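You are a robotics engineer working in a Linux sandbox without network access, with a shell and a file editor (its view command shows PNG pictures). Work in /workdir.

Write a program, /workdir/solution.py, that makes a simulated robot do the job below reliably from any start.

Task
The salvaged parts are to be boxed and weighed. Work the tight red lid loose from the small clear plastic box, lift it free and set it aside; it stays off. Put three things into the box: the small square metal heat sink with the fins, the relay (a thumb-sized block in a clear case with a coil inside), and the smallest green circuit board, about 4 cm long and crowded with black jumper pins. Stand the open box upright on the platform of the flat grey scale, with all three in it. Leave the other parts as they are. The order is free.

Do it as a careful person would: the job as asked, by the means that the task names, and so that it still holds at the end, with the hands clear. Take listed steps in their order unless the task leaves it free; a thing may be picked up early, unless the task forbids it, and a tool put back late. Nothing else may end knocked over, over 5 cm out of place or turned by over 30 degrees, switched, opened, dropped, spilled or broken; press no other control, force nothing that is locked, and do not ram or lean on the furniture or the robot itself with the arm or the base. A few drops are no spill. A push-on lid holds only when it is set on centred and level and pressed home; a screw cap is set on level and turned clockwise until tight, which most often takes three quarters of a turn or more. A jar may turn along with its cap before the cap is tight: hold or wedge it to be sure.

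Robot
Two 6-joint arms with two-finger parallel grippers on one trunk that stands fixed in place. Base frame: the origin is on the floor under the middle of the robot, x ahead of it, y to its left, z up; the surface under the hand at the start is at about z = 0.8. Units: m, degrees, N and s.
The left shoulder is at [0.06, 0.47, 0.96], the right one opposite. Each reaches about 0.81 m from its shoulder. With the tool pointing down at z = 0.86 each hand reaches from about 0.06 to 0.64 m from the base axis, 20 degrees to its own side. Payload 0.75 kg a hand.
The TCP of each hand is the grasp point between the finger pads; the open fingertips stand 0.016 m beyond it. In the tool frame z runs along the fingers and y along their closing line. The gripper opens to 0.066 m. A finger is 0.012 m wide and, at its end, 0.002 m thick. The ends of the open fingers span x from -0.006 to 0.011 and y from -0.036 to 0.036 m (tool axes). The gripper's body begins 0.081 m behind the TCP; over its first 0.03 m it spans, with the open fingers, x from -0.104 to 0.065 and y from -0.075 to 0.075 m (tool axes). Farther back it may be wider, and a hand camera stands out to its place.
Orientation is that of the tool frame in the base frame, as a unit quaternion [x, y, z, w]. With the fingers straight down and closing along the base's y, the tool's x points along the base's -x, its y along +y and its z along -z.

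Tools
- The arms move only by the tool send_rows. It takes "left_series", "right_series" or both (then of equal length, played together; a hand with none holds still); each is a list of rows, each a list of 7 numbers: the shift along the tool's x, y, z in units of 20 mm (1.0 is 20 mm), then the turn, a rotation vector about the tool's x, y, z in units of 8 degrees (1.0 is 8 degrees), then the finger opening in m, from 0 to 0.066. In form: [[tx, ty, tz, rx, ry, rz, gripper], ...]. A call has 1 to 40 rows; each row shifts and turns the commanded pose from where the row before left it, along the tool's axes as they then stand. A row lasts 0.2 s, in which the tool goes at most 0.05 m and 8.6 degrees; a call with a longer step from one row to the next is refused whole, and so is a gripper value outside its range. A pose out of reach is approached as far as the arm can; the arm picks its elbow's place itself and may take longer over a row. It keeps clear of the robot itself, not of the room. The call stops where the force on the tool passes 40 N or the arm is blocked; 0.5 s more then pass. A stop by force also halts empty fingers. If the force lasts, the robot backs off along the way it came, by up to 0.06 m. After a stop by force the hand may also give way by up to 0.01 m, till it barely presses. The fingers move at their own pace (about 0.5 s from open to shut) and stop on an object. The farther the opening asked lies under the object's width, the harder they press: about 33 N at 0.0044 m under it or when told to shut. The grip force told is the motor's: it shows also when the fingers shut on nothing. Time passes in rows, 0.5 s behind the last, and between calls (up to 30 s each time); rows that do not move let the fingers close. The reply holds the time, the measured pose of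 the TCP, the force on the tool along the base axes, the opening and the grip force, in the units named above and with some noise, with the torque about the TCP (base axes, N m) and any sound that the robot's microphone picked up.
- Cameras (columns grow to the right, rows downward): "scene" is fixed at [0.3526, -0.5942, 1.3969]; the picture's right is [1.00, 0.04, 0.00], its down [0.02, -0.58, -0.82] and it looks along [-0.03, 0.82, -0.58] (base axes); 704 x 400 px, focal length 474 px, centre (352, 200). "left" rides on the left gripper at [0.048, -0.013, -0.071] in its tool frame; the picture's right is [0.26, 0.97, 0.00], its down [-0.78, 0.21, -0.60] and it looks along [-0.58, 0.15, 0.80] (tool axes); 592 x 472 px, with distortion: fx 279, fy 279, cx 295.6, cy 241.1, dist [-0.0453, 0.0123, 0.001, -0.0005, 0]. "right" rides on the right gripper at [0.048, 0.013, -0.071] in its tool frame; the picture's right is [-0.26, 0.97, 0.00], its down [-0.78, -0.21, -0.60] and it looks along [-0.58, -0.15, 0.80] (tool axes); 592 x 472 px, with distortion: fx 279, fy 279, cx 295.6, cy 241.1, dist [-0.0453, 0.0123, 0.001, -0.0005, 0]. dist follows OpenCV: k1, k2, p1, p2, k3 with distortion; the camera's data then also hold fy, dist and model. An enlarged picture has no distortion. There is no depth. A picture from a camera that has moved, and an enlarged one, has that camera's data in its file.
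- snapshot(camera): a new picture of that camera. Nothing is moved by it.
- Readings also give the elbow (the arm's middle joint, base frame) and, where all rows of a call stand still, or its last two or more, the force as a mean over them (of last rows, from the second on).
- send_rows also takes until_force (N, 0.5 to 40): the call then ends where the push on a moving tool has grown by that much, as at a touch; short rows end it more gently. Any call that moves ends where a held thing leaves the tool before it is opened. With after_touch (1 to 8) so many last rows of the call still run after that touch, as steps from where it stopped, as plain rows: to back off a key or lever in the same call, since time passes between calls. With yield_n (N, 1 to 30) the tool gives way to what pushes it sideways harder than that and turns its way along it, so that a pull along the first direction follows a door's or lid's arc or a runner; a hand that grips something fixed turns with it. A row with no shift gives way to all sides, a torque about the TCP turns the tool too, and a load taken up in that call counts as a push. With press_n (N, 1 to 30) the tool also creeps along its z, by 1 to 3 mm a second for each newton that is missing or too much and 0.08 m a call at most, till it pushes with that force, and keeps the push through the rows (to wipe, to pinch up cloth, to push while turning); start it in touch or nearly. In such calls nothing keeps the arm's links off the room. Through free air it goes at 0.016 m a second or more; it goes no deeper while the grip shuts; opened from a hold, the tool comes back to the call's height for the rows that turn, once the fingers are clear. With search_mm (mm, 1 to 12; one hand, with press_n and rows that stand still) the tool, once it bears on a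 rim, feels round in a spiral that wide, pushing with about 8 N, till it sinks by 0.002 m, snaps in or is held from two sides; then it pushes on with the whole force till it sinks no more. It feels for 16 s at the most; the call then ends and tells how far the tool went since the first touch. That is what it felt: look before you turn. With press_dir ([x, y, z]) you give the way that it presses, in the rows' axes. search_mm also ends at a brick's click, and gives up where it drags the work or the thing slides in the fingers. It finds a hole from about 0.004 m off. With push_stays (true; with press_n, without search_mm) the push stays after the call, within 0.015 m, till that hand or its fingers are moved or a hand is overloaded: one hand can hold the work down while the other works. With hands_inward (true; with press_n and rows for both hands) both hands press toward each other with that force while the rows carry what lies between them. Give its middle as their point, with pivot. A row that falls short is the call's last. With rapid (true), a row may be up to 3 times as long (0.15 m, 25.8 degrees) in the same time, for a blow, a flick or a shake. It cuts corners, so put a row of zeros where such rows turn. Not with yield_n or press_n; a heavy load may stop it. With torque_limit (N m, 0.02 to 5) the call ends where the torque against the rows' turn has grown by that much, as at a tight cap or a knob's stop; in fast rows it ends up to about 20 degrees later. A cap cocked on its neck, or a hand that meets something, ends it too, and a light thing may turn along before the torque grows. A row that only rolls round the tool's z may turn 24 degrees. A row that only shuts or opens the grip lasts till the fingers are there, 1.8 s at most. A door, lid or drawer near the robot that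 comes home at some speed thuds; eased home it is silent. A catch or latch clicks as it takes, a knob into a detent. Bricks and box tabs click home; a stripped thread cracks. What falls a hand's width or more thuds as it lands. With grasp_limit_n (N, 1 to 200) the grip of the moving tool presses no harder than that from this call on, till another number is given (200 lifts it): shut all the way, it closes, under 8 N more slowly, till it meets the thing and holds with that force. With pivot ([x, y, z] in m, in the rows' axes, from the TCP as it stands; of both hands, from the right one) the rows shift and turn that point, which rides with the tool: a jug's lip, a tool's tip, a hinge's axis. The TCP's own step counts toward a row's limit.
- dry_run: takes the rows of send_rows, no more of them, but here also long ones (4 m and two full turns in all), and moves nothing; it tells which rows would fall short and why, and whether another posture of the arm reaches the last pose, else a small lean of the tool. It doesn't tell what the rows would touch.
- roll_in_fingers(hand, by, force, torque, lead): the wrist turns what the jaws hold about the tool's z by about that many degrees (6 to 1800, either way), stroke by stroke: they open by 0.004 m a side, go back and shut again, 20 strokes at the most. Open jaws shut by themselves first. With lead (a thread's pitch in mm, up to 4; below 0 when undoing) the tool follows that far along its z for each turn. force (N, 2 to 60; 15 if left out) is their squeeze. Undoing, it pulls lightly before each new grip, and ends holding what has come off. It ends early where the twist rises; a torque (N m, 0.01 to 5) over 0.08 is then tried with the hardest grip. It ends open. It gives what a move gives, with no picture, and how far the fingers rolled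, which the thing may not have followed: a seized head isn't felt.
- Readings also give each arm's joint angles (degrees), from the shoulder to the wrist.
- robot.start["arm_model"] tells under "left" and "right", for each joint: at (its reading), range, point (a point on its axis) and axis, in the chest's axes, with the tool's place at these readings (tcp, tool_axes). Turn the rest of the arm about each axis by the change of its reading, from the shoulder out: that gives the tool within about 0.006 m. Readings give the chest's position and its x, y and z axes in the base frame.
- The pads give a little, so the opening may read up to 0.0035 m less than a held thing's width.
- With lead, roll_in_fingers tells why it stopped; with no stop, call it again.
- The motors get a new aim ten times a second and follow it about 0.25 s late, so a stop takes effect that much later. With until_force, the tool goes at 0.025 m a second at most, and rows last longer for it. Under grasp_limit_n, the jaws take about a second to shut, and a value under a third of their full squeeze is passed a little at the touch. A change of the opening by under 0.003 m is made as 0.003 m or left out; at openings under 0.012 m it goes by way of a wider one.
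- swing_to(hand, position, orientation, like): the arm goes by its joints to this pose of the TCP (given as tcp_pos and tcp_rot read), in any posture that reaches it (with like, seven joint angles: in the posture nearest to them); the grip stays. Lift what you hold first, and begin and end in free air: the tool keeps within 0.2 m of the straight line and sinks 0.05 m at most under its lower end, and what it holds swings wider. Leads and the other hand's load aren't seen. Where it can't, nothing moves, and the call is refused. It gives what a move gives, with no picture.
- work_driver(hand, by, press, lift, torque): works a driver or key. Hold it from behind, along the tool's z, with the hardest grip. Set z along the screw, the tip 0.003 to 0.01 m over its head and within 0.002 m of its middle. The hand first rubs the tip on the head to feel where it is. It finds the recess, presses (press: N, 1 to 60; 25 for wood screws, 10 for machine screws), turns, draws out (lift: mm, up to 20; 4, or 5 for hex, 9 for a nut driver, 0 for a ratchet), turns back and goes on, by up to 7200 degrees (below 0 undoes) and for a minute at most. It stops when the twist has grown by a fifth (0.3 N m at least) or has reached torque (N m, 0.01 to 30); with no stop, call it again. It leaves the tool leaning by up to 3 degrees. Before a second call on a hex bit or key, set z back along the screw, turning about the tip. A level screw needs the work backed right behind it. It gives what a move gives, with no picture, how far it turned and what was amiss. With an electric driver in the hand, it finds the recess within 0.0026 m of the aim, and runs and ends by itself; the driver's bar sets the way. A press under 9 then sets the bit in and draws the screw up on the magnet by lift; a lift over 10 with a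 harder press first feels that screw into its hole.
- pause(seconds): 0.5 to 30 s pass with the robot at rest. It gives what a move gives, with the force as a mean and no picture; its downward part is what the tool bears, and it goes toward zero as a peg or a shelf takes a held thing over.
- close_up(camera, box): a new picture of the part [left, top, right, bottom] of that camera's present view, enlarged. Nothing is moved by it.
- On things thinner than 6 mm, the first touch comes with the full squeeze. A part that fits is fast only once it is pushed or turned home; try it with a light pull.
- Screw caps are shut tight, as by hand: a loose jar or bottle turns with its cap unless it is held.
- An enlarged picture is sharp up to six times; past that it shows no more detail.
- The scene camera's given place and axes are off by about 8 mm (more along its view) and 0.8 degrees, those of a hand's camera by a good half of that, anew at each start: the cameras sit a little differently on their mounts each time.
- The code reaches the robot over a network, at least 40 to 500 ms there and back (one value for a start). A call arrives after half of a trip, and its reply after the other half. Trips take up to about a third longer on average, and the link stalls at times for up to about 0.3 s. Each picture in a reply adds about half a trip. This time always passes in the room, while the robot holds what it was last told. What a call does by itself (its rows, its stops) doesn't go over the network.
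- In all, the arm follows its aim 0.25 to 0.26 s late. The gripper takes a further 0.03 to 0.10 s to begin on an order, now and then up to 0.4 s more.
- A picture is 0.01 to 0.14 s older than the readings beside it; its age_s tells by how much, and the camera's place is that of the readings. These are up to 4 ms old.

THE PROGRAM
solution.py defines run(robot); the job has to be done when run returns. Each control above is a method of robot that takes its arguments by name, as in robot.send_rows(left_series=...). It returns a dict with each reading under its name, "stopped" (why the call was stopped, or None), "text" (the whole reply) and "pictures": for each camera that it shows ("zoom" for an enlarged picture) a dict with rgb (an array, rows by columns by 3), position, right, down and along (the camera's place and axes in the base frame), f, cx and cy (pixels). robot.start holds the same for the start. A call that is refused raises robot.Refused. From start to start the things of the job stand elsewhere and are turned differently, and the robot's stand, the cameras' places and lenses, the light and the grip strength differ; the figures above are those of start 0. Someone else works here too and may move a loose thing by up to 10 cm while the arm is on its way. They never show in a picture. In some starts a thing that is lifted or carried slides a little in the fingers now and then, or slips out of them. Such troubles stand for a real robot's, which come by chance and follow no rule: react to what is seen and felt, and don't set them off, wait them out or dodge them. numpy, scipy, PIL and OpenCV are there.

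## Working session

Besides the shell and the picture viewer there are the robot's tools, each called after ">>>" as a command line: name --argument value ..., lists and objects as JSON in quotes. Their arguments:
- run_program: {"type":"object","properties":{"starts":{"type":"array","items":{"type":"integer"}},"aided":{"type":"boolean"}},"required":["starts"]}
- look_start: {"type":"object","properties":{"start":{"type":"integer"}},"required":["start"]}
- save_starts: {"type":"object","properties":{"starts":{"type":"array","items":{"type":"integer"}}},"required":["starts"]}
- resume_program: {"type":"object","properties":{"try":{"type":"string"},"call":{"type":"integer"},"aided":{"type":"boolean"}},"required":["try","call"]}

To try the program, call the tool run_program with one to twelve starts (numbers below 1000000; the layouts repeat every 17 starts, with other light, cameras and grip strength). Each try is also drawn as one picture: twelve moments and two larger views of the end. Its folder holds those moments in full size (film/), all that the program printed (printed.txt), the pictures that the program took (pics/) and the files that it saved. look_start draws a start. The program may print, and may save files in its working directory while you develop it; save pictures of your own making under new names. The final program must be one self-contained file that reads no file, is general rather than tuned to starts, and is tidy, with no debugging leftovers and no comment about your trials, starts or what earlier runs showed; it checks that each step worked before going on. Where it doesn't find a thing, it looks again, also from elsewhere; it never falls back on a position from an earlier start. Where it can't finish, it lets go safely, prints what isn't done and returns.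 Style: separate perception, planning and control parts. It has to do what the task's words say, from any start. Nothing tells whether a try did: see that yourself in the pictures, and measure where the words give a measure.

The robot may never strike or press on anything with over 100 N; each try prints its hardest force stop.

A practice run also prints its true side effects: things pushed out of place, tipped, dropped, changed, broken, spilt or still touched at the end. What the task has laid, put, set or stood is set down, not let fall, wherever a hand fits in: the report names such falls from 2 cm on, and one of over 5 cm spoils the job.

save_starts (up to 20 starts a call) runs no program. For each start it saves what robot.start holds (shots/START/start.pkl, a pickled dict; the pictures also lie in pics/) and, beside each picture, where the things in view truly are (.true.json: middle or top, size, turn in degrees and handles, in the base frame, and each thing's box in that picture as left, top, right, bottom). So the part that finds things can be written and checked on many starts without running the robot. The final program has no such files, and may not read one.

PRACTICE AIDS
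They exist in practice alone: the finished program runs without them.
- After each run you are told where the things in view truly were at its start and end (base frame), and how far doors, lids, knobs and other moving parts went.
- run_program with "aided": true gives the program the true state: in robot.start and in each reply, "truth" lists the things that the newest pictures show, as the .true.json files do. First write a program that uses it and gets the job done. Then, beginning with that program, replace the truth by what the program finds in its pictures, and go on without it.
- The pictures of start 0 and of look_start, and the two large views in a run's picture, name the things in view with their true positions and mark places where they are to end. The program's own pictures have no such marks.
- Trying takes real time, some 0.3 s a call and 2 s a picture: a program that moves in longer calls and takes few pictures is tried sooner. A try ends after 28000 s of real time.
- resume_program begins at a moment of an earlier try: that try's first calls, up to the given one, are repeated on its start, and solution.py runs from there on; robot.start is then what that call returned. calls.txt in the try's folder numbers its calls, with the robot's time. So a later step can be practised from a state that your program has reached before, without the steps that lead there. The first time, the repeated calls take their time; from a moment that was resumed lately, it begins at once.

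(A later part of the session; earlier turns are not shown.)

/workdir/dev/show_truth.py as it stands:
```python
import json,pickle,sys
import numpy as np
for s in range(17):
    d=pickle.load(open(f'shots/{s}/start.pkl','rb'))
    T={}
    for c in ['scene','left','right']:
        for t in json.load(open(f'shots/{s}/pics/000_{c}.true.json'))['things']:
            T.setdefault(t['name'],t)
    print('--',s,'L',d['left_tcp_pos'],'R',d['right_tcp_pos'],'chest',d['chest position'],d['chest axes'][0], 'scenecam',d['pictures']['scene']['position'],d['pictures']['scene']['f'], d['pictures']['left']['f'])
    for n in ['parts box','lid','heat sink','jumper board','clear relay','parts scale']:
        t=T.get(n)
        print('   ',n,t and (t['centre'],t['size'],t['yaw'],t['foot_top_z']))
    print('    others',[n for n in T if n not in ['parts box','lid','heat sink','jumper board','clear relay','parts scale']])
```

View /workdir/dev/a.png

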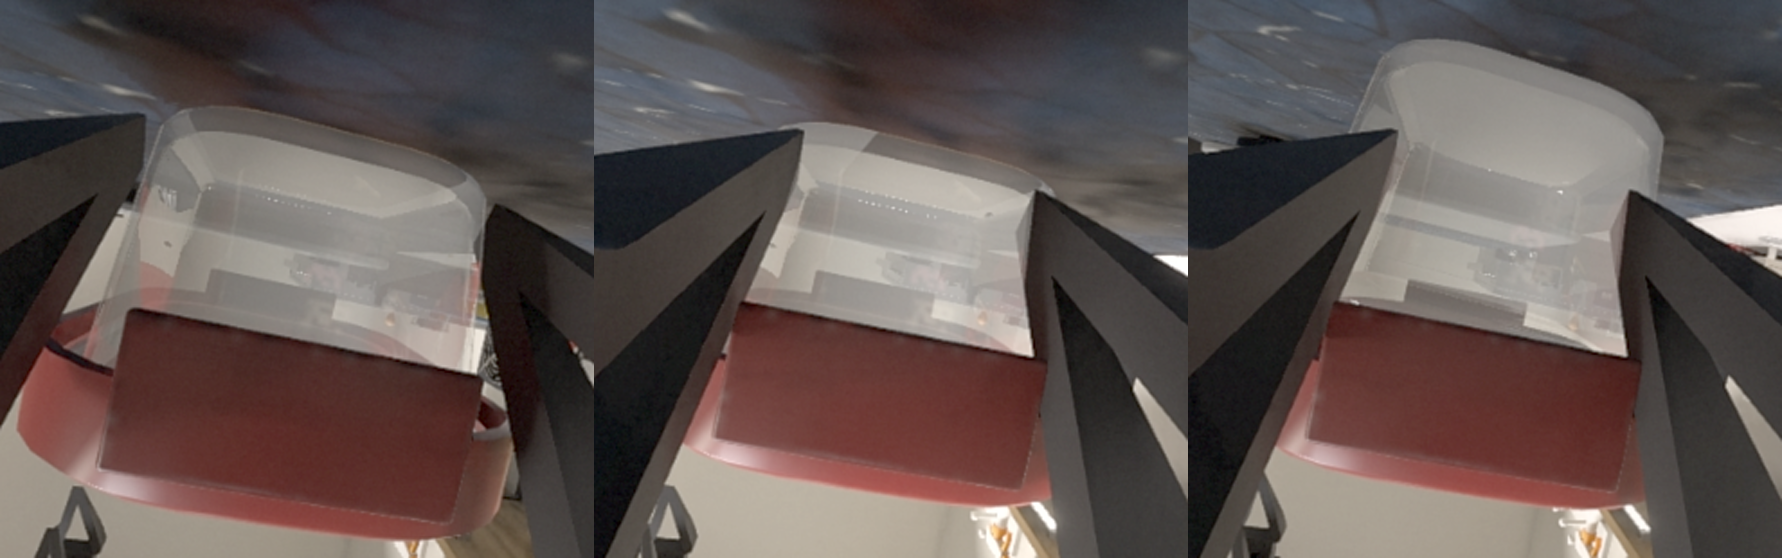

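View /workdir/dev/b.png

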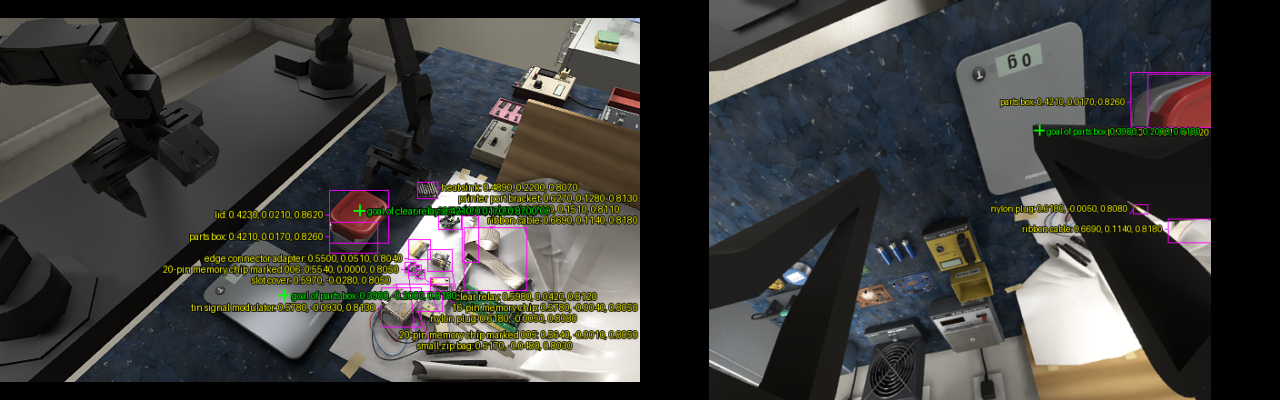

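```bash
cd /workdir; ls; ls dev; cat dev/lib1.py; cat dev/e2.py
```

```text
dev
pics
runs
shots
solution.py
start0
a.png
b.png
e1.py
e2.py
fit2.py
fitfinger.py
fitshape.py
lib0.py
lib1.py
m1.png
m2.png
mont.py
nom.py
ov.py
shape.pkl
show_truth.py
import numpy as np, cv2, json, os, pickle
from scipy.spatial.transform import Rotation as Rot
from scipy.optimize import least_squares
np.set_printoptions(precision=4, suppress=True, linewidth=200)
def log(*a):
    with open('log.txt','a') as f: print(*a,file=f)
def truth(reply):
    return {a['name']:a for a in reply['truth']}
VERB=False
def tr(r):
    T=truth(r) if 'truth' in r else {}
    return ' '.join('%s[%d %d %d y%d t%d]'%(k[-3:],*np.round(np.array(T[k]['centre'])*1000),T[k]['yaw'],T[k]['tilt']) for k in('parts box','lid') if k in T)
def unit(v):
    v=np.asarray(v,float); return v/np.linalg.norm(v)
def frame(z, y):
    z=unit(z); y=np.array(y,float); y=unit(y-z*(y@z))
    return np.column_stack([np.cross(y,z),y,z])
def turn(v): return Rot.from_rotvec(v).as_matrix()
def rotvec(R): return Rot.from_matrix(R).as_rotvec()
def rz(deg): return turn([0,0,np.radians(deg)])
def pose(p,R=np.eye(3)):
    T=np.eye(4); T[:3,:3]=R; T[:3,3]=p; return T
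def inv(T): return pose(-T[:3,:3].T@T[:3,3],T[:3,:3].T)
def app(T,P): return np.asarray(P)@T[:3,:3].T+T[:3,3]
def nudge(T,d): return pose(T[:3,3]+d[:3],turn(d[3:6])@T[:3,:3])
def aim(yaw,pitch,roll=0):
    """tool pointing at heading yaw, pitch below horizontal; roll 0: camera underneath"""
    p=np.radians(pitch)
    return rz(yaw)@frame([np.cos(p),0,-np.sin(p)],[0,1,0])@rz(roll)

class View:
    def __init__(s,pic):
        s.rgb=pic['rgb']; s.f=pic['f']; s.c=np.array([pic['cx'],pic['cy']]); s.dist=pic.get('dist')
        R=Rot.from_matrix(np.column_stack([pic['right'],pic['down'],pic['along']])).as_matrix()
        s.T=pose(pic['position'],R)
    def project(s,P,T=None):
        Q=app(inv(s.T if T is None else T),np.atleast_2d(P))
        z=np.maximum(Q[:,2],1e-3); x=Q[:,0]/z; y=Q[:,1]/z
        if s.dist is not None:
            k1,k2,p1,p2,k3=s.dist; r2=np.minimum(x*x+y*y,3); g=1+k1*r2+k2*r2*r2+k3*r2**3
            x,y=x*g+2*p1*x*y+p2*(r2+2*x*x), y*g+p1*(r2+2*y*y)+2*p2*x*y
        return np.column_stack([x,y])*s.f+s.c
    def flat(s,uv):
        q=(np.atleast_2d(uv)-s.c)/s.f
        if s.dist is not None: q=cv2.undistortPoints(q[:,None].astype(np.float64),np.eye(3),np.array(s.dist))[:,0]
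        return q
    def hit(s,uv,z,T=None):
        T=s.T if T is None else T
        q=s.flat(uv); d=np.c_[q,np.ones(len(q))]@T[:3,:3].T
        return T[:3,3]+d*((z-T[2,3])/d[:,2])[:,None]

FING=np.array([[19.64,22.71,-30],[10.17,0.44,18.31],[0.40,0.08,17.39],[-20.51,5.65,-40]])*1e-3
def finger_line(w,sg,far=1.0):
    D,A,B,C=FING
    P=np.vstack([np.linspace(A+(D-A)*far,A,6),np.linspace(B,B+(C-B)*far,6)])
    P[:,1]=sg*(P[:,1]+w/2); return P
def segd(P,uv):
    A=uv[:-1];E=uv[1:]-A
    t=np.clip(((P[:,None]-A)*E).sum(2)/(E*E).sum(1),0,1)
    return np.linalg.norm(P[:,None]-A-t[...,None]*E,axis=2).min(1)
def calib(v,mount,w):
    g=cv2.GaussianBlur(v.rgb.astype(np.float32).mean(2),(0,0),0.7)
    g4=cv2.resize(g,None,fx=4,fy=4,interpolation=cv2.INTER_CUBIC)
    thr=(np.median(g[60:140,200:400])+np.percentile(g[250:400],20))/2
    cs=cv2.findContours((g4<thr).astype(np.uint8),cv2.RETR_EXTERNAL,cv2.CHAIN_APPROX_NONE)[0]
    c=(np.vstack([c[:,0] for c in cs if len(c)>1500])+0.5)/4
    pts={}
    for sg in(-1,1):
        tip=v.project([0.002,sg*w/2,0.016],mount)[0]; mid=v.project([0.002,0,0.016],mount)[0][0]
        p=c[np.linalg.norm(c-tip,axis=1)<110]; pts[sg]=p[(p[:,0]-mid)*sg>0][::8]
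    def res(d): return np.r_[np.concatenate([segd(pts[sg],v.project(finger_line(w,sg),nudge(mount,d))) for sg in pts]),d[:3]/0.003,d[3:]/0.003]
    d=np.zeros(6)
    for fs in(10,2,.7): d=least_squares(res,d,loss='cauchy',f_scale=fs,x_scale=0.003,max_nfev=25).x
    log('mount',d[:3]*1000,np.degrees(d[3:]),np.median(np.abs(res(d))))
    return nudge(mount,d)
def finger_mask(v,mount,w,grow=6):
    m=np.zeros(v.rgb.shape[:2],np.uint8)
    for sg in(-1,1):
        uv=v.project(finger_line(w,sg),mount)
        a=uv[5]+unit(uv[3]-uv[5])*900; b=uv[6]+unit(uv[9]-uv[6])*900
        cv2.fillPoly(m,[np.int32([a,uv[5],uv[6],b,(a+b)-uv[5]])],1)
        hump=np.array([[x,sg*(w/2+y),z] for x,z in[(0.032,-0.034),(0.038,-0.044),(0.036,-0.06),(0,-0.06),(0,-0.03)] for y in(0.003,0.034)])
        cv2.fillConvexPoly(m,cv2.convexHull(np.int32(v.project(hump,mount))),1)
    return cv2.dilate(m,np.ones((2*grow+1,2*grow+1),np.uint8))>0
def ring(a,b,r,z,n=6):
    pts=[]
    for k,(sx,sy) in enumerate([(1,1),(-1,1),(-1,-1),(1,-1)]):
        for t in np.linspace(0,np.pi/2,n+1)+k*np.pi/2:
            pts.append([sx*(a-r)+r*np.cos(t),sy*(b-r)+r*np.sin(t),z])
    return np.array(pts)
LID=[np.vstack([ring(.045,.065,.0294,.043),ring(.045,.065,.0294,.0576),ring(.0441,.0641,.0285,.0593),ring(.0421,.0621,.0265,.06)])]+[np.array([[x,sg*y,z] for x in(-.025,.025) for y in (.0631,.0651) for z in (.0335,.0545)]) for sg in (1,-1)]
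def sd(hull,P):
    A=hull; E=np.roll(hull,-1,0)-A; n=np.c_[E[:,1],-E[:,0]]; n/=np.linalg.norm(n,axis=1)[:,None]+1e-9
    if ((A.mean(0)-A)*n).sum()>0: n=-n
    return ((P[:,None]-A[None])*n[None]).sum(2).max(1)
def hull(uv): return uv[cv2.convexHull(uv.astype(np.float32),returnPoints=False)[:,0]]
def redpts(v,hide=None):
    im=cv2.GaussianBlur(v.rgb.astype(np.float32),(0,0),.8)
    red=im[...,0]-np.maximum(im[...,1],im[...,2])
    m=((red>0.3*im[...,1]+4)&(im[...,2]>0.6*im[...,1])).astype(np.uint8)
    m=cv2.morphologyEx(m,cv2.MORPH_OPEN,np.ones((3,3)))
    m=((red>0.42*cv2.dilate(red,np.ones((7,7))))&(cv2.dilate(m,np.ones((3,3)))>0)|(cv2.erode(m,np.ones((5,5)))>0)).astype(np.uint8)
    c=max(cv2.findContours(m,cv2.RETR_EXTERNAL,cv2.CHAIN_APPROX_NONE)[0],key=cv2.contourArea)[:,0]
    H,W=m.shape
    c=c[(c[:,0]>2)&(c[:,1]>2)&(c[:,0]<W-3)&(c[:,1]<H-3)]
    if hide is not None: c=c[~hide[c[:,1],c[:,0]]]
    return c[::3]+0.5
def fit_lid(v,Tcam,Tlid,hide=None,sp=0.008,sr=0.05):
    pts=redpts(v,hide); W=[app(Tlid,P) for P in LID]
    def res(d):
        T=nudge(Tcam,d)
        return np.r_[np.min([sd(hull(v.project(P,T)),pts) for P in W],0)+0.45,d[:3]/sp,d[3:]/sr]
    d=np.zeros(6)
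    for fs in(50,6,1.2): d=least_squares(res,d,loss='cauchy',f_scale=fs,x_scale=0.01,max_nfev=30).x
    return nudge(Tcam,d),np.percentile(np.abs(res(d)),[50,90]),pts

class Kin:
    def __init__(s,m,chest):
        s.at=np.array(m['at']); s.rng=np.array(m['range']); s.idx=[0,1,3,4,5,6]
        s.pt=np.array(m['point'])+chest; s.ax=np.array(m['axis'])
        s.T0=pose(np.array(m['tcp'])+chest,Rot.from_matrix(np.array(m['tool_axes']).T).as_matrix())
    def fk(s,q,jac=False):
        T=np.eye(4); pts=[];axs=[]
        for i,a in zip(s.idx,q):
            pts.append(app(T,s.pt[i])); axs.append(T[:3,:3]@unit(s.ax[i]))
            R=turn(unit(s.ax[i])*np.radians(a-s.at[i])); T=T@pose(s.pt[i]-R@s.pt[i],R)
        T=T@s.T0
        if jac: return T,np.array([np.r_[np.cross(a,T[:3,3]-p),a] for p,a in zip(pts,axs)]).T,np.array(pts)
        return T
    def ik(s,T,q):
        q=np.array(q,float)
        for _ in range(60):
            F,J,_p=s.fk(q,True); e=np.r_[T[:3,3]-F[:3,3],rotvec(T[:3,:3]@F[:3,:3].T)*.2]; J[3:]*=.2
            if np.linalg.norm(e)<1e-4: break
            dq=np.degrees(np.linalg.solve(J.T@J+1e-4*np.eye(6),J.T@e)); q+=dq*min(1,15/np.abs(dq).max())
            q=np.clip(q,s.rng[s.idx,0],s.rng[s.idx,1])
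        return q,np.linalg.norm(e)

class Bot:
    def __init__(s, robot):
        s.r=robot; s.last=robot.start; s.cmd={}; s.grip={}; s.nom={}; s.mount={}; s.off={}; s.n=0
        for h in ('left','right'):
            s.cmd[h]=s.read(h); s.grip[h]=s.last[h+'_gripper_width']; s.off[h]=np.zeros(6)
            sg=1 if h=='right' else -1
            s.nom[h]=pose([0.0479,sg*0.0128,-0.0705],frame([-0.5762,-sg*0.1528,0.8029],[-0.7761,-sg*0.2056,-0.5962])); s.mount[h]=s.nom[h]
    def read(s,h): return pose(s.last[h+'_tcp_pos'], Rot.from_quat(s.last[h+'_tcp_rot']).as_matrix())
    def true(s,h): return nudge(s.read(h),s.off[h])
    def rows(s,T0,T,g,n):
        rv=rotvec(T0[:3,:3].T@T[:3,:3])/n; out=[]; Rc=T0[:3,:3]
        for i in range(n):
            out.append([float(v) for v in [*(Rc.T@(T[:3,3]-T0[:3,3])/n/0.02),*(np.degrees(rv)/8),g]]); Rc=Rc@turn(rv)
        return out
    def count(s,T0,T,step,deg): return int(max(1,np.ceil(np.linalg.norm(T[:3,3]-T0[:3,3])/step),np.ceil(np.degrees(np.linalg.norm(rotvec(T0[:3,:3].T@T[:3,:3])))/deg)))
    def send(s,h,T=None,g=None,step=0.03,deg=7,hold=0,**kw):
        T=s.cmd[h] if T is None else T; g=s.grip[h] if g is None else g
        rows=s.rows(s.cmd[h],T,g,s.count(s.cmd[h],T,step,deg))+[[0,0,0,0,0,0,g]]*hold
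        s.last=s.r.send_rows(**{h+'_series':rows},**kw); s.n+=1
        s.cmd[h]=T; s.grip[h]=g; s.report(h)
        if s.last['stopped']: s.cmd[h]=s.read(h)
        return s.last
    def shift(s,h,d,**kw): return s.send(h,nudge(s.cmd[h],np.r_[d,0,0,0]),**kw)
    def goto(s,h,p,R,fix=0,tol=0.001,**kw):
        T=nudge(pose(p,R),-s.off[h]); s.send(h,T,**kw)
        for _ in range(fix):
            e=T[:3,3]-s.read(h)[:3,3]
            if np.linalg.norm(e)<tol: break
            s.shift(h,e)
    def go_on(s,h,p,R=None,fix=0,tol=0.001,**kw):
        """move by the measured error, keeping the present command lead"""
        for _ in range(fix+1):
            t=s.true(h); e=np.array(p)-t[:3,3]
            if _ and np.linalg.norm(e)<tol: break
            s.send(h,nudge(s.cmd[h],np.r_[e,np.zeros(3) if R is None else rotvec(R@t[:3,:3].T)]),**kw)
    def swing(s,h,p,R,like=None):
        T=nudge(pose(p,R),-s.off[h]); kw={} if like is None else dict(like=[float(v) for v in np.insert(like,2,0)])
        s.last=s.r.swing_to(hand=h,position=T[:3,3].tolist(),orientation=Rot.from_matrix(T[:3,:3]).as_quat().tolist(),**kw); s.cmd[h]=T; s.n+=1; s.report(h)
    def report(s,h):
        T=s.read(h); C=s.cmd[h]; L=s.last
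        log(s.n,h[0],'t%.1f'%L['time_s'],'p',(s.true(h)[:3,3]*1000).round(1),'e',np.round((T-C)[:3,3]*1000,1),np.round(np.degrees(rotvec(T[:3,:3]@C[:3,:3].T)),1),'F',L[h+'_wrist_force'],'w',L[h+'_gripper_width'],L[h+'_finger_force'],'q',[int(a) for a in np.delete(L[h+'_joint angles'],2)] if VERB else '',tr(L),L['stopped'] or '',*[l for l in L['text'].split('\n') if not l.startswith(('left','right','chest','time_s'))])
    def snap(s,h):
        r=s.r.snapshot(camera=h); s.n+=1; v=View(r['pictures'][h]); s.truth=truth(r) if 'truth' in r else None
        if h!='scene': v.tool=v.T@inv(s.nom[h]); v.T=nudge(v.tool,s.off[h])@s.mount[h]
        return v
    def zoom(s,P,half=70,cam='scene',v=None):
        v=v or View(s.r.start['pictures']['scene']); u,w=v.project(P)[0]; H,W=v.rgb.shape[:2]; hh=half*H/W
        u=np.clip(u,half,W-half); w=np.clip(w,hh,H-hh)
        r=s.r.close_up(camera=cam,box=[int(u-half),int(w-hh),int(u+half),int(w+hh)]); s.n+=1
        if 'truth' in r:
            T=truth(r); log('   truth',tr(r)); s.truth=T
        return View(r['pictures']['zoom'])
    def calib(s,h):
        sg=1 if h=='left' else -1
        s.goto(h,[0.42,sg*0.3,1.12],aim(0,90)); s.goto(h,[0.55,sg*0.3,1.3],aim(0,-17),step=0.045,deg=8.4)
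        s.mount[h]=calib(s.snap(h),s.nom[h],0.066)
        s.goto(h,[0.38,sg*0.3,1.05],aim(0,90),step=0.045,deg=8.4)
    def locate(s,h,Tlid):
        v=s.snap(h); hide=finger_mask(v,s.mount[h],s.last[h+'_gripper_width'])
        Tc,q,pts=fit_lid(v,v.T,Tlid,hide); Tt=Tc@inv(s.mount[h])
        s.off[h]=np.r_[Tt[:3,3]-v.tool[:3,3],rotvec(Tt[:3,:3]@v.tool[:3,:3].T)]
        log('  locate',h,(s.off[h][:3]*1000).round(1),np.degrees(s.off[h][3:]).round(1),q.round(2),len(pts),'tool',(Tt[:3,3]*1000).round(1))
        im=(255*(v.rgb[:,:,::-1]/255.)**.7).astype(np.uint8).copy(); im[hide]=im[hide]*.8+[30,0,0]
        for P in LID: cv2.polylines(im,[np.int32((hull(v.project(app(Tlid,P),Tc))-.5)*16)],True,(0,255,0),1,cv2.LINE_AA,4)
        cv2.imwrite('loc%03d.png'%s.n,im)
def lidpose(t): return pose([t['centre'][0],t['centre'][1],0.8],rz(t['yaw']+90))
def run(robot):
    b=Bot(robot); T=truth(robot.start); L=lidpose(T['lid']); c=L[:3,3]
    b.calib('left')
    b.goto('right',[0.3,-0.3,1.1],aim(0,90))
    h='left'
    def tips():
        t=b.true(h); T=truth(b.last); cc=np.array(T['lid']['centre'])*[1,1,0]+[0,0,.8]
        log('     tips rel lid A',((app(t,[.0102,0,.0183])-cc)*1000).round(1),'B',((app(t,[.0004,0,.0174])-cc)*1000).round(1))
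    R=aim(-45,80)
    b.goto(h,c+[-0.02,0.02,0.17],R); b.locate(h,L)
    b.goto(h,c+[0,0.0,0.13],R); b.locate(h,L)
    for p in ([0,0],[0,0.056],[0,0.045],[-0.037,0],[-0.027,0]):
        b.goto(h,c+[p[0],p[1],0.10],R,g=0.0); 
        b.go_on(h,c+[p[0]+0.002,p[1]-0.002,0.088],R)
        b.shift(h,[0,0,-0.025],step=0.003,until_force=6); tips()
    b.goto(h,c+[0,0.05,0.14],R,g=0.066)
    R=aim(-90,35)
    b.goto(h,c+[0,0.16,0.14],aim(-90,60))
    b.goto(h,c+[0,0.11,0.06],R); b.locate(h,L)
    b.go_on(h,c+[0,0.095,0.048],R,fix=1); b.locate(h,L)
    b.send(h,g=0,hold=3)
    b.go_on(h,c+[0,0.074,0.048],R,step=0.005); tips()
    b.go_on(h,c+[0,0.07,0.048],R,step=0.005); tips()
    b.go_on(h,c+[0,0.085,0.04],R,step=0.005)
    b.go_on(h,c+[0,0.08,0.023],R,step=0.005,fix=1)
    b.go_on(h,c+[0,0.05,0.023],R,step=0.005); tips()
    b.go_on(h,c+[0,0.045,0.023],R,step=0.005); tips()
    b.send(h,g=0.03,hold=3)
    b.go_on(h,c+[0,0.04,0.023],R,step=0.005); tips()
    b.send(h,g=0.045,hold=3)
    b.go_on(h,c+[0,0.03,0.023],R,step=0.005); tips()
    b.send(h,g=0.056,hold=3)
    b.go_on(h,c+[0,0.02,0.023],R,step=0.005); tips()
    b.send(h,g=0.066,hold=3)
    b.go_on(h,c+[0,0.005,0.023],R,step=0.005); tips()
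    b.snap(h)
```

View /workdir/start0/pics/000_scene.png

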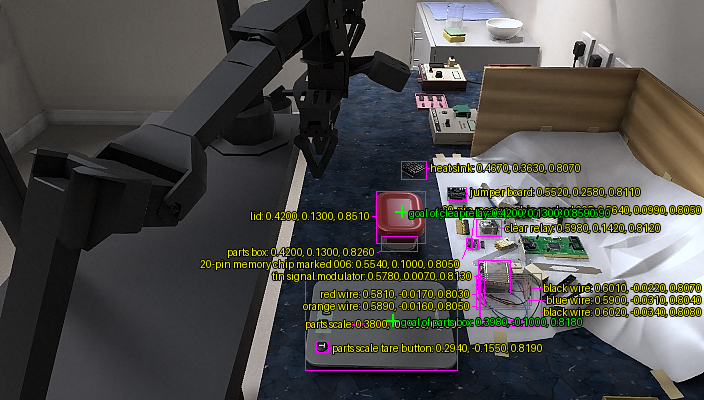

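```bash
cd /workdir; cat dev/e1.py; ls runs; ls runs/007_start1 runs/007_start1/pics; cat runs/007_start1/log.txt; cat runs/007_start1/printed.txt | head -50
```

```text
def run(robot):
    b=Bot(robot)
    out=[]
    for h,s in (('left',1),('right',-1)):
        b.move(h,[0.42,s*0.3,1.12],frame([0,0,-1],[0,1,0]))
        b.move(h,[0.55,s*0.3,1.3],frame([1,0,0.3],[0,1,0]))
        for g in (0.066,0.045,0.024):
            b.move(h,g=g,hold=3)
            r=robot.snapshot(camera=h)
            out.append((h,b.last[h+'_gripper_width'],b.pose(h),r['pictures'][h]))
    pickle.dump(out,open('fing.pkl','wb'))
002_start0
003_start0
003_start15
004_start7
005_start0
005_start1
005_start2
005_start3
005_start4
005_start5
006_start1
007_start1
008_start0
runs/007_start1:
calls.txt
film
film.png
loc008.png
loc011.png
log.txt
pics
printed.txt
solution.py

runs/007_start1/pics:
000_left.json
000_left.png
000_right.json
000_right.png
000_scene.json
000_scene.png
004_left.json
004_left.png
010_left.json
010_left.png
014_left.json
014_left.png
017_zoom.json
017_zoom.png
020_left.json
020_left.png
021_zoom.json
021_zoom.png
024_left.json
024_left.png
025_zoom.json
025_zoom.png
028_left.json
028_left.png
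029_zoom.json
029_zoom.png
034_left.json
034_left.png
035_zoom.json
035_zoom.png
1 l t2.0 p [ 416.5  300.2 1120.4] e [-3.5  0.2  0.4] [-0.3 -0.1  0.2] F [-16.3, 6.4, -12.3] w 0.066 0.0 q  box[420 30 826 y-90 t0] lid[420 30 851 y-90 t0] 
2 l t5.1 p [ 547.1  301.7 1303.6] e [-2.9  1.7  3.6] [-1.2  0.3 -0.4] F [0.6, 1.7, 4.2] w 0.066 0.1 q  box[420 30 826 y-90 t0] lid[420 30 851 y-90 t0] 
mount [-1.0133  0.5499  2.9914] [ 0.159  -0.4048 -0.2265] 0.10473186421823813
4 l t8.5 p [ 381.   301.4 1055.8] e [1.  1.4 5.8] [-0.7 -0.8  0.2] F [-5.8, 2.5, -1.4] w 0.066 0.0 q  box[420 30 826 y-90 t0] lid[420 30 851 y-90 t0] 
5 r t10.7 p [ 301.9 -296.8 1098.9] e [ 1.9  3.2 -1.1] [0.1 0.3 0.2] F [11.3, 9.4, 7.3] w 0.066 0.0 q  box[420 30 826 y-90 t0] lid[420 30 851 y-90 t0] 
6 l t14.0 p [416.4 192.  942.4] e [-3.6  2.   2.4] [-0.1  0.2  0.3] F [-14.1, 6.3, -2.6] w 0.066 0.0 q  box[420 30 826 y-90 t0] lid[420 30 851 y-90 t0] 
7 l t15.4 p [421.4 137.6 867.3] e [ 1.4 -2.4  7.3] [-0.  -0.8 -0.3] F [3.1, -2.4, 4.0] w 0.066 0.0 q  box[420 30 826 y-90 t0] lid[420 30 851 y-90 t0] 
  locate left [-7.  -4.6 -0.7] [ 1.6 -2.2 -4.5] [0.3  0.63] 131 tool [414.4 134.  865.9]
9 l t16.4 p [416.6 116.2 848.3] e [-3.4  1.2  3.3] [-0.1  0.2 -0.5] F [-12.0, 7.5, 6.0] w 0.066 0.0 q  box[420 30 826 y-90 t0] lid[420 30 851 y-90 t0] 
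10 l t17.1 p [421.1 113.5 844.7] e [-2.2 -0.3  3. ] [-0.2  0.3 -0.2] F [-12.2, 7.0, 5.5] w 0.066 0.0 q  box[420 30 826 y-90 t0] lid[420 30 851 y-90 t0] 
  locate left [-7.5 -6.  -0.6] [ 1.1 -2.2 -3.3] [0.35 0.87] 146 tool [420.3 113.1 844.5]
12 l t18.1 p [420.3 106.2 824.3] e [-1.9  0.9  4.2] [-0.2  0.1  0. ] F [-11.2, 7.6, 7.1] w 0.066 0.1 q  box[420 30 826 y-90 t0] lid[420 30 851 y-90 t0] 
13 l t18.9 p [421.3 104.7 822.4] e [-0.7  0.7  3.6] [-0.1 -0.   0. ] F [-10.1, 5.5, 5.6] w 0.066 0.0 q  box[420 30 826 y-90 t0] lid[420 30 851 y-90 t0] 
   truth box[420 30 826 y-90 t0] lid[420 30 851 y-90 t0]
15 l t20.2 p [418.9  77.6 823.4] e [-1.8  1.3  4. ] [-0.1  0.  -0.1] F [-11.2, 8.8, 5.4] w 0.066 0.0 q  box[420 30 826 y-90 t0] lid[420 30 851 y-90 t0] 
16 l t21.0 p [419.9  76.3 822.5] e [-1.9  0.6  3.5] [-0.   0.1 -0.3] F [-12.2, 8.5, 5.6] w 0.066 0.0 q  box[420 30 826 y-90 t0] lid[420 30 851 y-90 t0] 
   truth box[420 30 826 y-90 t0] lid[420 30 851 y-90 t0]
19 l t23.0 p [420.6  75.4 822.3] e [-1.2 -0.3  3.3] [-0.3  0.1 -0.1] F [-8.8, 6.6, 5.0] w 0.0435 25.9 q  box[422 19 826 y-88 t0] lid[423 19 852 y-88 t1]  heard: pop
   truth box[422 19 826 y-88 t0] lid[423 19 852 y-88 t1]
22 l t24.4 p [418.5  77.3 823.1] e [ -3.3   1.6 -15.9] [ 0.8  1.4 -0. ] F [7.1, -4.1, -10.3] w 0.0435 26.4 q  box[421 20 827 y-88 t1] lid[422 20 852 y-88 t2] 
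23 l t25.5 p [419.6  77.2 843.2] e [ -2.2   1.5 -15.8] [0.9 1.3 0.1] F [8.3, -6.5, -10.6] w 0.0435 26.2 q  box[420 19 831 y-88 t0] lid[423 20 873 y-88 t2] 
   truth box[420 19 831 y-88 t1] lid[423 20 873 y-88 t2]
26 l t27.5 p [419.4  77.2 843.6] e [ -2.4   1.5 -15.4] [0.9 1.3 0.1] F [8.7, -5.6, -9.9] w 0.0435 25.7 q  box[420 19 831 y-88 t2] lid[423 20 873 y-88 t2] 
27 l t29.3 p [419.3  76.9 844.2] e [ -2.5   1.2 -14.8] [0.8 1.2 0.1] F [7.6, -4.7, -9.2] w 0.0435 25.4 q  box[420 19 831 y-88 t2] lid[423 20 873 y-88 t2] 
28 l t31.0 p [419.2  76.8 844.6] e [ -2.6   1.1 -14.4] [0.8 1.2 0.1] F [6.5, -4.7, -9.5] w 0.0435 25.8 q  box[420 19 831 y-88 t2] lid[423 20 874 y-88 t2] 
   truth box[420 19 831 y-88 t2] lid[422 20 874 y-88 t2]
31 l t32.8 p [421.1  74.  827.2] e [-0.7 -1.7  8.2] [-0.6 -0.1  0. ] F [-7.2, 6.7, 7.2] w 0.0435 25.9 q  box[421 17 826 y-89 t0] lid[423 20 865 y-88 t8] 
32 l t34.4 p [420.9  74.3 824.2] e [-0.9 -1.4  5.2] [-0.5 -0.   0.1] F [-6.7, 5.1, 4.9] w 0.0656 0.1 q  box[421 17 826 y-89 t0] lid[423 21 862 y-87 t11] 
33 l t36.2 p [419.7 122.1 819.7] e [-2.1 -3.6 -9.3] [ 0.3  0.8 -0.1] F [11.3, -7.9, -9.8] w 0.0656 0.0 q  box[421 17 826 y-89 t0] lid[423 21 862 y-87 t11] 
```

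```bash
cd /workdir; python3 dev/show_truth.py | head -60; cat shots/0/pics/000_scene.true.json | head -80
```

```text
-- 0 L [0.3164, 0.2746, 1.1295] R [0.2885, -0.0314, 1.0724] chest [-0.0001, 0.0, 0.9602] [1.0, -0.0002, 0.0] scenecam [ 0.3526 -0.5942  1.3969] 474.5 279.0
    parts box ([0.42, 0.13, 0.826], [0.122, 0.082, 0.053], -90.0, [0.8, 0.853])
    lid ([0.42, 0.13, 0.851], [0.13, 0.09, 0.017], -90.0, [0.843, 0.86])
    heat sink ([0.467, 0.363, 0.807], [0.04, 0.04, 0.014], 131.0, [0.8, 0.814])
    jumper board ([0.552, 0.258, 0.811], [0.039, 0.027, 0.019], 176.0, [0.802, 0.821])
    clear relay ([0.598, 0.142, 0.812], [0.026, 0.04, 0.021], -83.0, [0.802, 0.823])
    parts scale ([0.38, -0.1, 0.809], [0.17, 0.22, 0.018], -90.0, [0.8, 0.818])
    others ['parts scale pan', 'parts scale tare button', 'tin signal modulator', 'red wire', '20-pin memory chip marked 006', 'orange wire', 'blue wire', '20-pin memory chip marked 005', 'black wire']
-- 1 L [0.3187, 0.1544, 1.0381] R [0.2796, -0.0763, 1.0784] chest [0.0001, -0.0001, 0.9599] [1.0, -0.0002, 0.0] scenecam [ 0.6989 -0.5138  1.4818] 468.9 279.0
    parts box ([0.42, 0.03, 0.826], [0.122, 0.082, 0.053], -90.0, [0.8, 0.853])
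    lid ([0.42, 0.03, 0.851], [0.13, 0.09, 0.017], -90.0, [0.843, 0.86])
    heat sink ([0.489, 0.22, 0.807], [0.04, 0.04, 0.014], 37.0, [0.8, 0.814])
    jumper board ([0.573, 0.151, 0.811], [0.039, 0.027, 0.019], -113.0, [0.802, 0.821])
    clear relay ([0.598, 0.042, 0.812], [0.026, 0.04, 0.021], -83.0, [0.802, 0.823])
    parts scale ([0.38, -0.2, 0.809], [0.17, 0.22, 0.018], -90.0, [0.8, 0.818])
    others ['parts scale pan', 'parts scale tare button', 'edge connector adapter', '20-pin memory chip marked 006', '20-pin memory chip marked 005', '16-pin memory chip', 'printer port bracket', 'tin signal modulator', 'slot cover', 'nylon plug']
-- 2 L [0.3677, 0.1995, 1.0383] R [0.2786, -0.0817, 1.0952] chest [0.0001, -0.0001, 0.96] [1.0, -0.0002, 0.0] scenecam [ 0.8539 -0.0334  1.5915] 467.4 279.0
    parts box ([0.42, 0.08, 0.826], [0.122, 0.082, 0.053], -90.0, [0.8, 0.853])
    lid ([0.42, 0.08, 0.851], [0.13, 0.09, 0.017], -90.0, [0.843, 0.86])
    heat sink ([0.431, 0.198, 0.807], [0.04, 0.04, 0.014], 117.0, [0.8, 0.814])
    jumper board ([0.553, 0.2, 0.811], [0.039, 0.027, 0.019], -88.0, [0.802, 0.821])
    clear relay ([0.598, 0.092, 0.812], [0.026, 0.04, 0.021], -83.0, [0.802, 0.823])
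    parts scale ([0.38, -0.15, 0.809], [0.17, 0.22, 0.018], -90.0, [0.8, 0.818])
    others ['parts scale pan', 'parts scale tare button', 'edge connector adapter', '20-pin memory chip marked 006', '20-pin memory chip marked 005', 'printer port bracket', '16-pin memory chip', 'nylon plug', 'ribbon cable', 'slot cover']
-- 3 L [0.2817, 0.2152, 1.1487] R [0.3506, -0.0494, 1.0365] chest [-0.0001, 0.0001, 0.96] [1.0, -0.0002, 0.0] scenecam [0.8336 0.1344 1.6066] 460.5 279.0
    parts box ([0.42, 0.08, 0.826], [0.122, 0.082, 0.053], -90.0, [0.8, 0.853])
    lid ([0.42, 0.08, 0.851], [0.13, 0.09, 0.017], -90.0, [0.843, 0.86])
    heat sink ([0.351, 0.24, 0.807], [0.04, 0.04, 0.014], 150.0, [0.8, 0.814])
    jumper board ([0.546, 0.208, 0.811], [0.039, 0.027, 0.019], 58.0, [0.802, 0.821])
    clear relay ([0.598, 0.092, 0.812], [0.026, 0.04, 0.021], -83.0, [0.802, 0.823])
    parts scale ([0.38, -0.15, 0.809], [0.17, 0.22, 0.018], -90.0, [0.8, 0.818])
    others ['parts scale pan', 'parts scale tare button', 'tin signal modulator', '20-pin memory chip marked 006', 'red wire', '20-pin memory chip marked 005', 'orange wire', 'blue wire', '16-pin memory chip', 'black wire']
-- 4 L [0.295, 0.197, 1.0957] R [0.3431, -0.0878, 1.0376] chest [-0.0, 0.0001, 0.9601] [1.0, -0.0002, 0.0] scenecam [0.8526 0.2028 1.5773] 467.0 279.0
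    parts box ([0.42, 0.08, 0.826], [0.122, 0.082, 0.053], -90.0, [0.8, 0.853])
    lid ([0.42, 0.08, 0.851], [0.13, 0.09, 0.017], -90.0, [0.843, 0.86])
    heat sink ([0.374, 0.247, 0.807], [0.04, 0.04, 0.014], -154.0, [0.8, 0.814])
    jumper board ([0.571, 0.187, 0.811], [0.039, 0.027, 0.019], -93.0, [0.802, 0.821])
    clear relay ([0.598, 0.092, 0.812], [0.026, 0.04, 0.021], -83.0, [0.802, 0.823])
    parts scale ([0.38, -0.15, 0.809], [0.17, 0.22, 0.018], -90.0, [0.8, 0.818])
    others ['parts scale pan', 'parts scale tare button', 'tin signal modulator', 'red wire', 'orange wire', 'blue wire', '20-pin memory chip marked 006', 'black wire', '20-pin memory chip marked 005']
-- 5 L [0.3951, 0.3017, 1.0731] R [0.2857, -0.0471, 1.0611] chest [0.0, 0.0, 0.9601] [1.0, 0.0, 0.0] scenecam [0.6439 0.4764 1.6122] 536.6 279.0
    parts box ([0.47, 0.08, 0.826], [0.122, 0.082, 0.053], -90.0, [0.8, 0.853])
    lid ([0.47, 0.08, 0.851], [0.13, 0.09, 0.017], -90.0, [0.843, 0.86])
    heat sink ([0.403, 0.288, 0.807], [0.04, 0.04, 0.014], -16.0, [0.8, 0.814])
    jumper board ([0.583, 0.205, 0.811], [0.039, 0.027, 0.019], -70.0, [0.802, 0.821])
    clear relay ([0.648, 0.092, 0.812], [0.026, 0.04, 0.021], -83.0, [0.802, 0.823])
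    parts scale ([0.43, -0.15, 0.809], [0.17, 0.22, 0.018], -90.0, [0.8, 0.818])
    others ['parts scale pan', 'parts scale tare button', 'chip tester power switch', 'edge connector adapter', 'printer port bracket', '20-pin memory chip marked 006', 'chip tester', 'tin signal modulator', '20-pin memory chip marked 005', 'red wire']
-- 6 L [0.2734, 0.2255, 1.156] R [0.3492, -0.0583, 1.0368] chest [0.0001, 0.0, 0.96] [1.0, -0.0002, 0.0] scenecam [0.7273 0.4783 1.5638] 468.9 279.0
    parts box ([0.42, 0.13, 0.826], [0.122, 0.082, 0.053], -90.0, [0.8, 0.853])
    lid ([0.42, 0.13, 0.851], [0.13, 0.09, 0.017], -90.0, [0.843, 0.86])
    heat sink ([0.476, 0.286, 0.807], [0.04, 0.04, 0.014], -134.0, [0.8, 0.814])
    jumper board ([0.554, 0.245, 0.811], [0.039, 0.027, 0.019], 166.0, [0.802, 0.821])
    clear relay ([0.598, 0.142, 0.812], [0.026, 0.04, 0.021], -83.0, [0.802, 0.823])
    parts scale ([0.38, -0.1, 0.809], [0.17, 0.22, 0.018], -90.0, [0.8, 0.818])
    others ['parts scale pan', 'parts scale tare button', 'tin signal modulator', 'red wire', 'blue wire', 'orange wire', 'black wire', 'cell contact slider', '20-pin memory chip marked 006']
-- 7 L [0.3954, 0.2276, 1.039] R [0.3398, -0.1, 1.0377] chest [0.0001, 0.0001, 0.9602] [1.0, -0.0002, 0.0] scenecam [ 0.9136 -0.42    1.409 ] 506.5 279.0
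    parts box ([0.47, 0.08, 0.826], [0.122, 0.082, 0.053], -90.0, [0.8, 0.853])
    lid ([0.47, 0.08, 0.851], [0.13, 0.09, 0.017], -90.0, [0.843, 0.86])
    heat sink ([0.487, 0.32, 0.807], [0.04, 0.04, 0.014], -131.0, [0.8, 0.814])
{"time_s": 0.0, "things": [{"name": "parts box", "centre": [0.42, 0.13, 0.826], "size": [0.122, 0.082, 0.053], "yaw": -90.0, "tilt": 0, "foot_top_z": [0.8, 0.853], "box": [381, 236, 417, 251]}, {"name": "heat sink", "centre": [0.467, 0.363, 0.807], "size": [0.04, 0.04, 0.014], "yaw": 131.0, "tilt": 0, "foot_top_z": [0.8, 0.814], "box": [401, 161, 426, 179]}, {"name": "jumper board", "centre": [0.552, 0.258, 0.811], "size": [0.039, 0.027, 0.019], "yaw": 176.0, "tilt": 0, "foot_top_z": [0.802, 0.821], "box": [447, 187, 466, 200]}, {"name": "clear relay", "centre": [0.598, 0.142, 0.812], "size": [0.026, 0.04, 0.021], "yaw": -83.0, "tilt": 0, "foot_top_z": [0.802, 0.823], "box": [476, 219, 501, 236]}, {"name": "parts scale pan", "top": [0.398, -0.1, 0.818], "size": [0.146, 0.14], "yaw": -90.0}, {"name": "parts scale tare button", "centre": [0.294, -0.155, 0.819], "handles": [[0.294, -0.155, 0.821]], "moves": "slides", "axis": [0.0, 0.0, -1.0], "now": -0.0, "shut_open": [0.0, 0.002], "box": [316, 341, 328, 352]}, {"name": "parts scale", "centre": [0.38, -0.1, 0.809], "size": [0.17, 0.22, 0.018], "yaw": -90.0, "tilt": 0, "foot_top_z": [0.8, 0.818], "box": [305, 279, 457, 370]}, {"name": "lid", "centre": [0.42, 0.13, 0.851], "size": [0.13, 0.09, 0.017], "yaw": -90.0, "tilt": 0, "foot_top_z": [0.843, 0.86], "box": [376, 191, 425, 243]}, {"name": "tin signal modulator", "centre": [0.578, 0.007, 0.813], "size": [0.054, 0.051, 0.022], "yaw": -98.0, "tilt": 0, "foot_top_z": [0.802, 0.824], "box": [478, 260, 510, 293]}, {"name": "red wire", "centre": [0.581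, -0.017, 0.803], "corners": [[0.621, 0.003, 0.805], [0.556, 0.008, 0.802], [0.553, -0.024, 0.802], [0.605, -0.053, 0.802]], "top_z": 0.806, "box": [476, 279, 525, 307]}, {"name": "20-pin memory chip marked 006", "centre": [0.554, 0.1, 0.805], "size": [0.025, 0.008, 0.007], "yaw": -102.0, "tilt": 0, "foot_top_z": [0.802, 0.808], "box": [466, 238, 472, 248]}, {"name": "orange wire", "centre": [0.589, -0.016, 0.805], "corners": [[0.635, -0.015, 0.806], [0.602, 0.017, 0.807], [0.546, -0.022, 0.803], [0.561, -0.06, 0.803]], "top_z": 0.807, "box": [476, 275, 529, 309]}, {"name": "blue wire", "centre": [0.59, -0.031, 0.804], "corners": [[0.615, 0.012, 0.803], [0.559, 0.008, 0.809], [0.562, -0.06, 0.807], [0.609, -0.08, 0.803]], "top_z": 0.809, "box": [479, 277, 527, 320]}, {"name": "20-pin memory chip marked 005", "centre": [0.564, 0.099, 0.805], "size": [0.024, 0.008, 0.007], "yaw": -112.0, "tilt": 0, "foot_top_z": [0.802, 0.808], "box": [471, 239, 478, 249]}, {"name": "black wire", "centre": [0.601, -0.022, 0.807], "corners": [[0.625, -0.043, 0.804], [0.632, 0.004, 0.809], [0.561, 0.008, 0.811], [0.568, -0.037, 0.809]], "top_z": 0.811, "box": [484, 277, 531, 305]}, {"name": "black wire", "centre": [0.602, -0.034, 0.808], "corners": [[0.65, -0.01, 0.814], [0.588, 0.038, 0.804], [0.558, -0.05, 0.805], [0.602, -0.094, 0.805]], "top_z": 0.816, "box": [480, 273, 541, 326]}]}
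```

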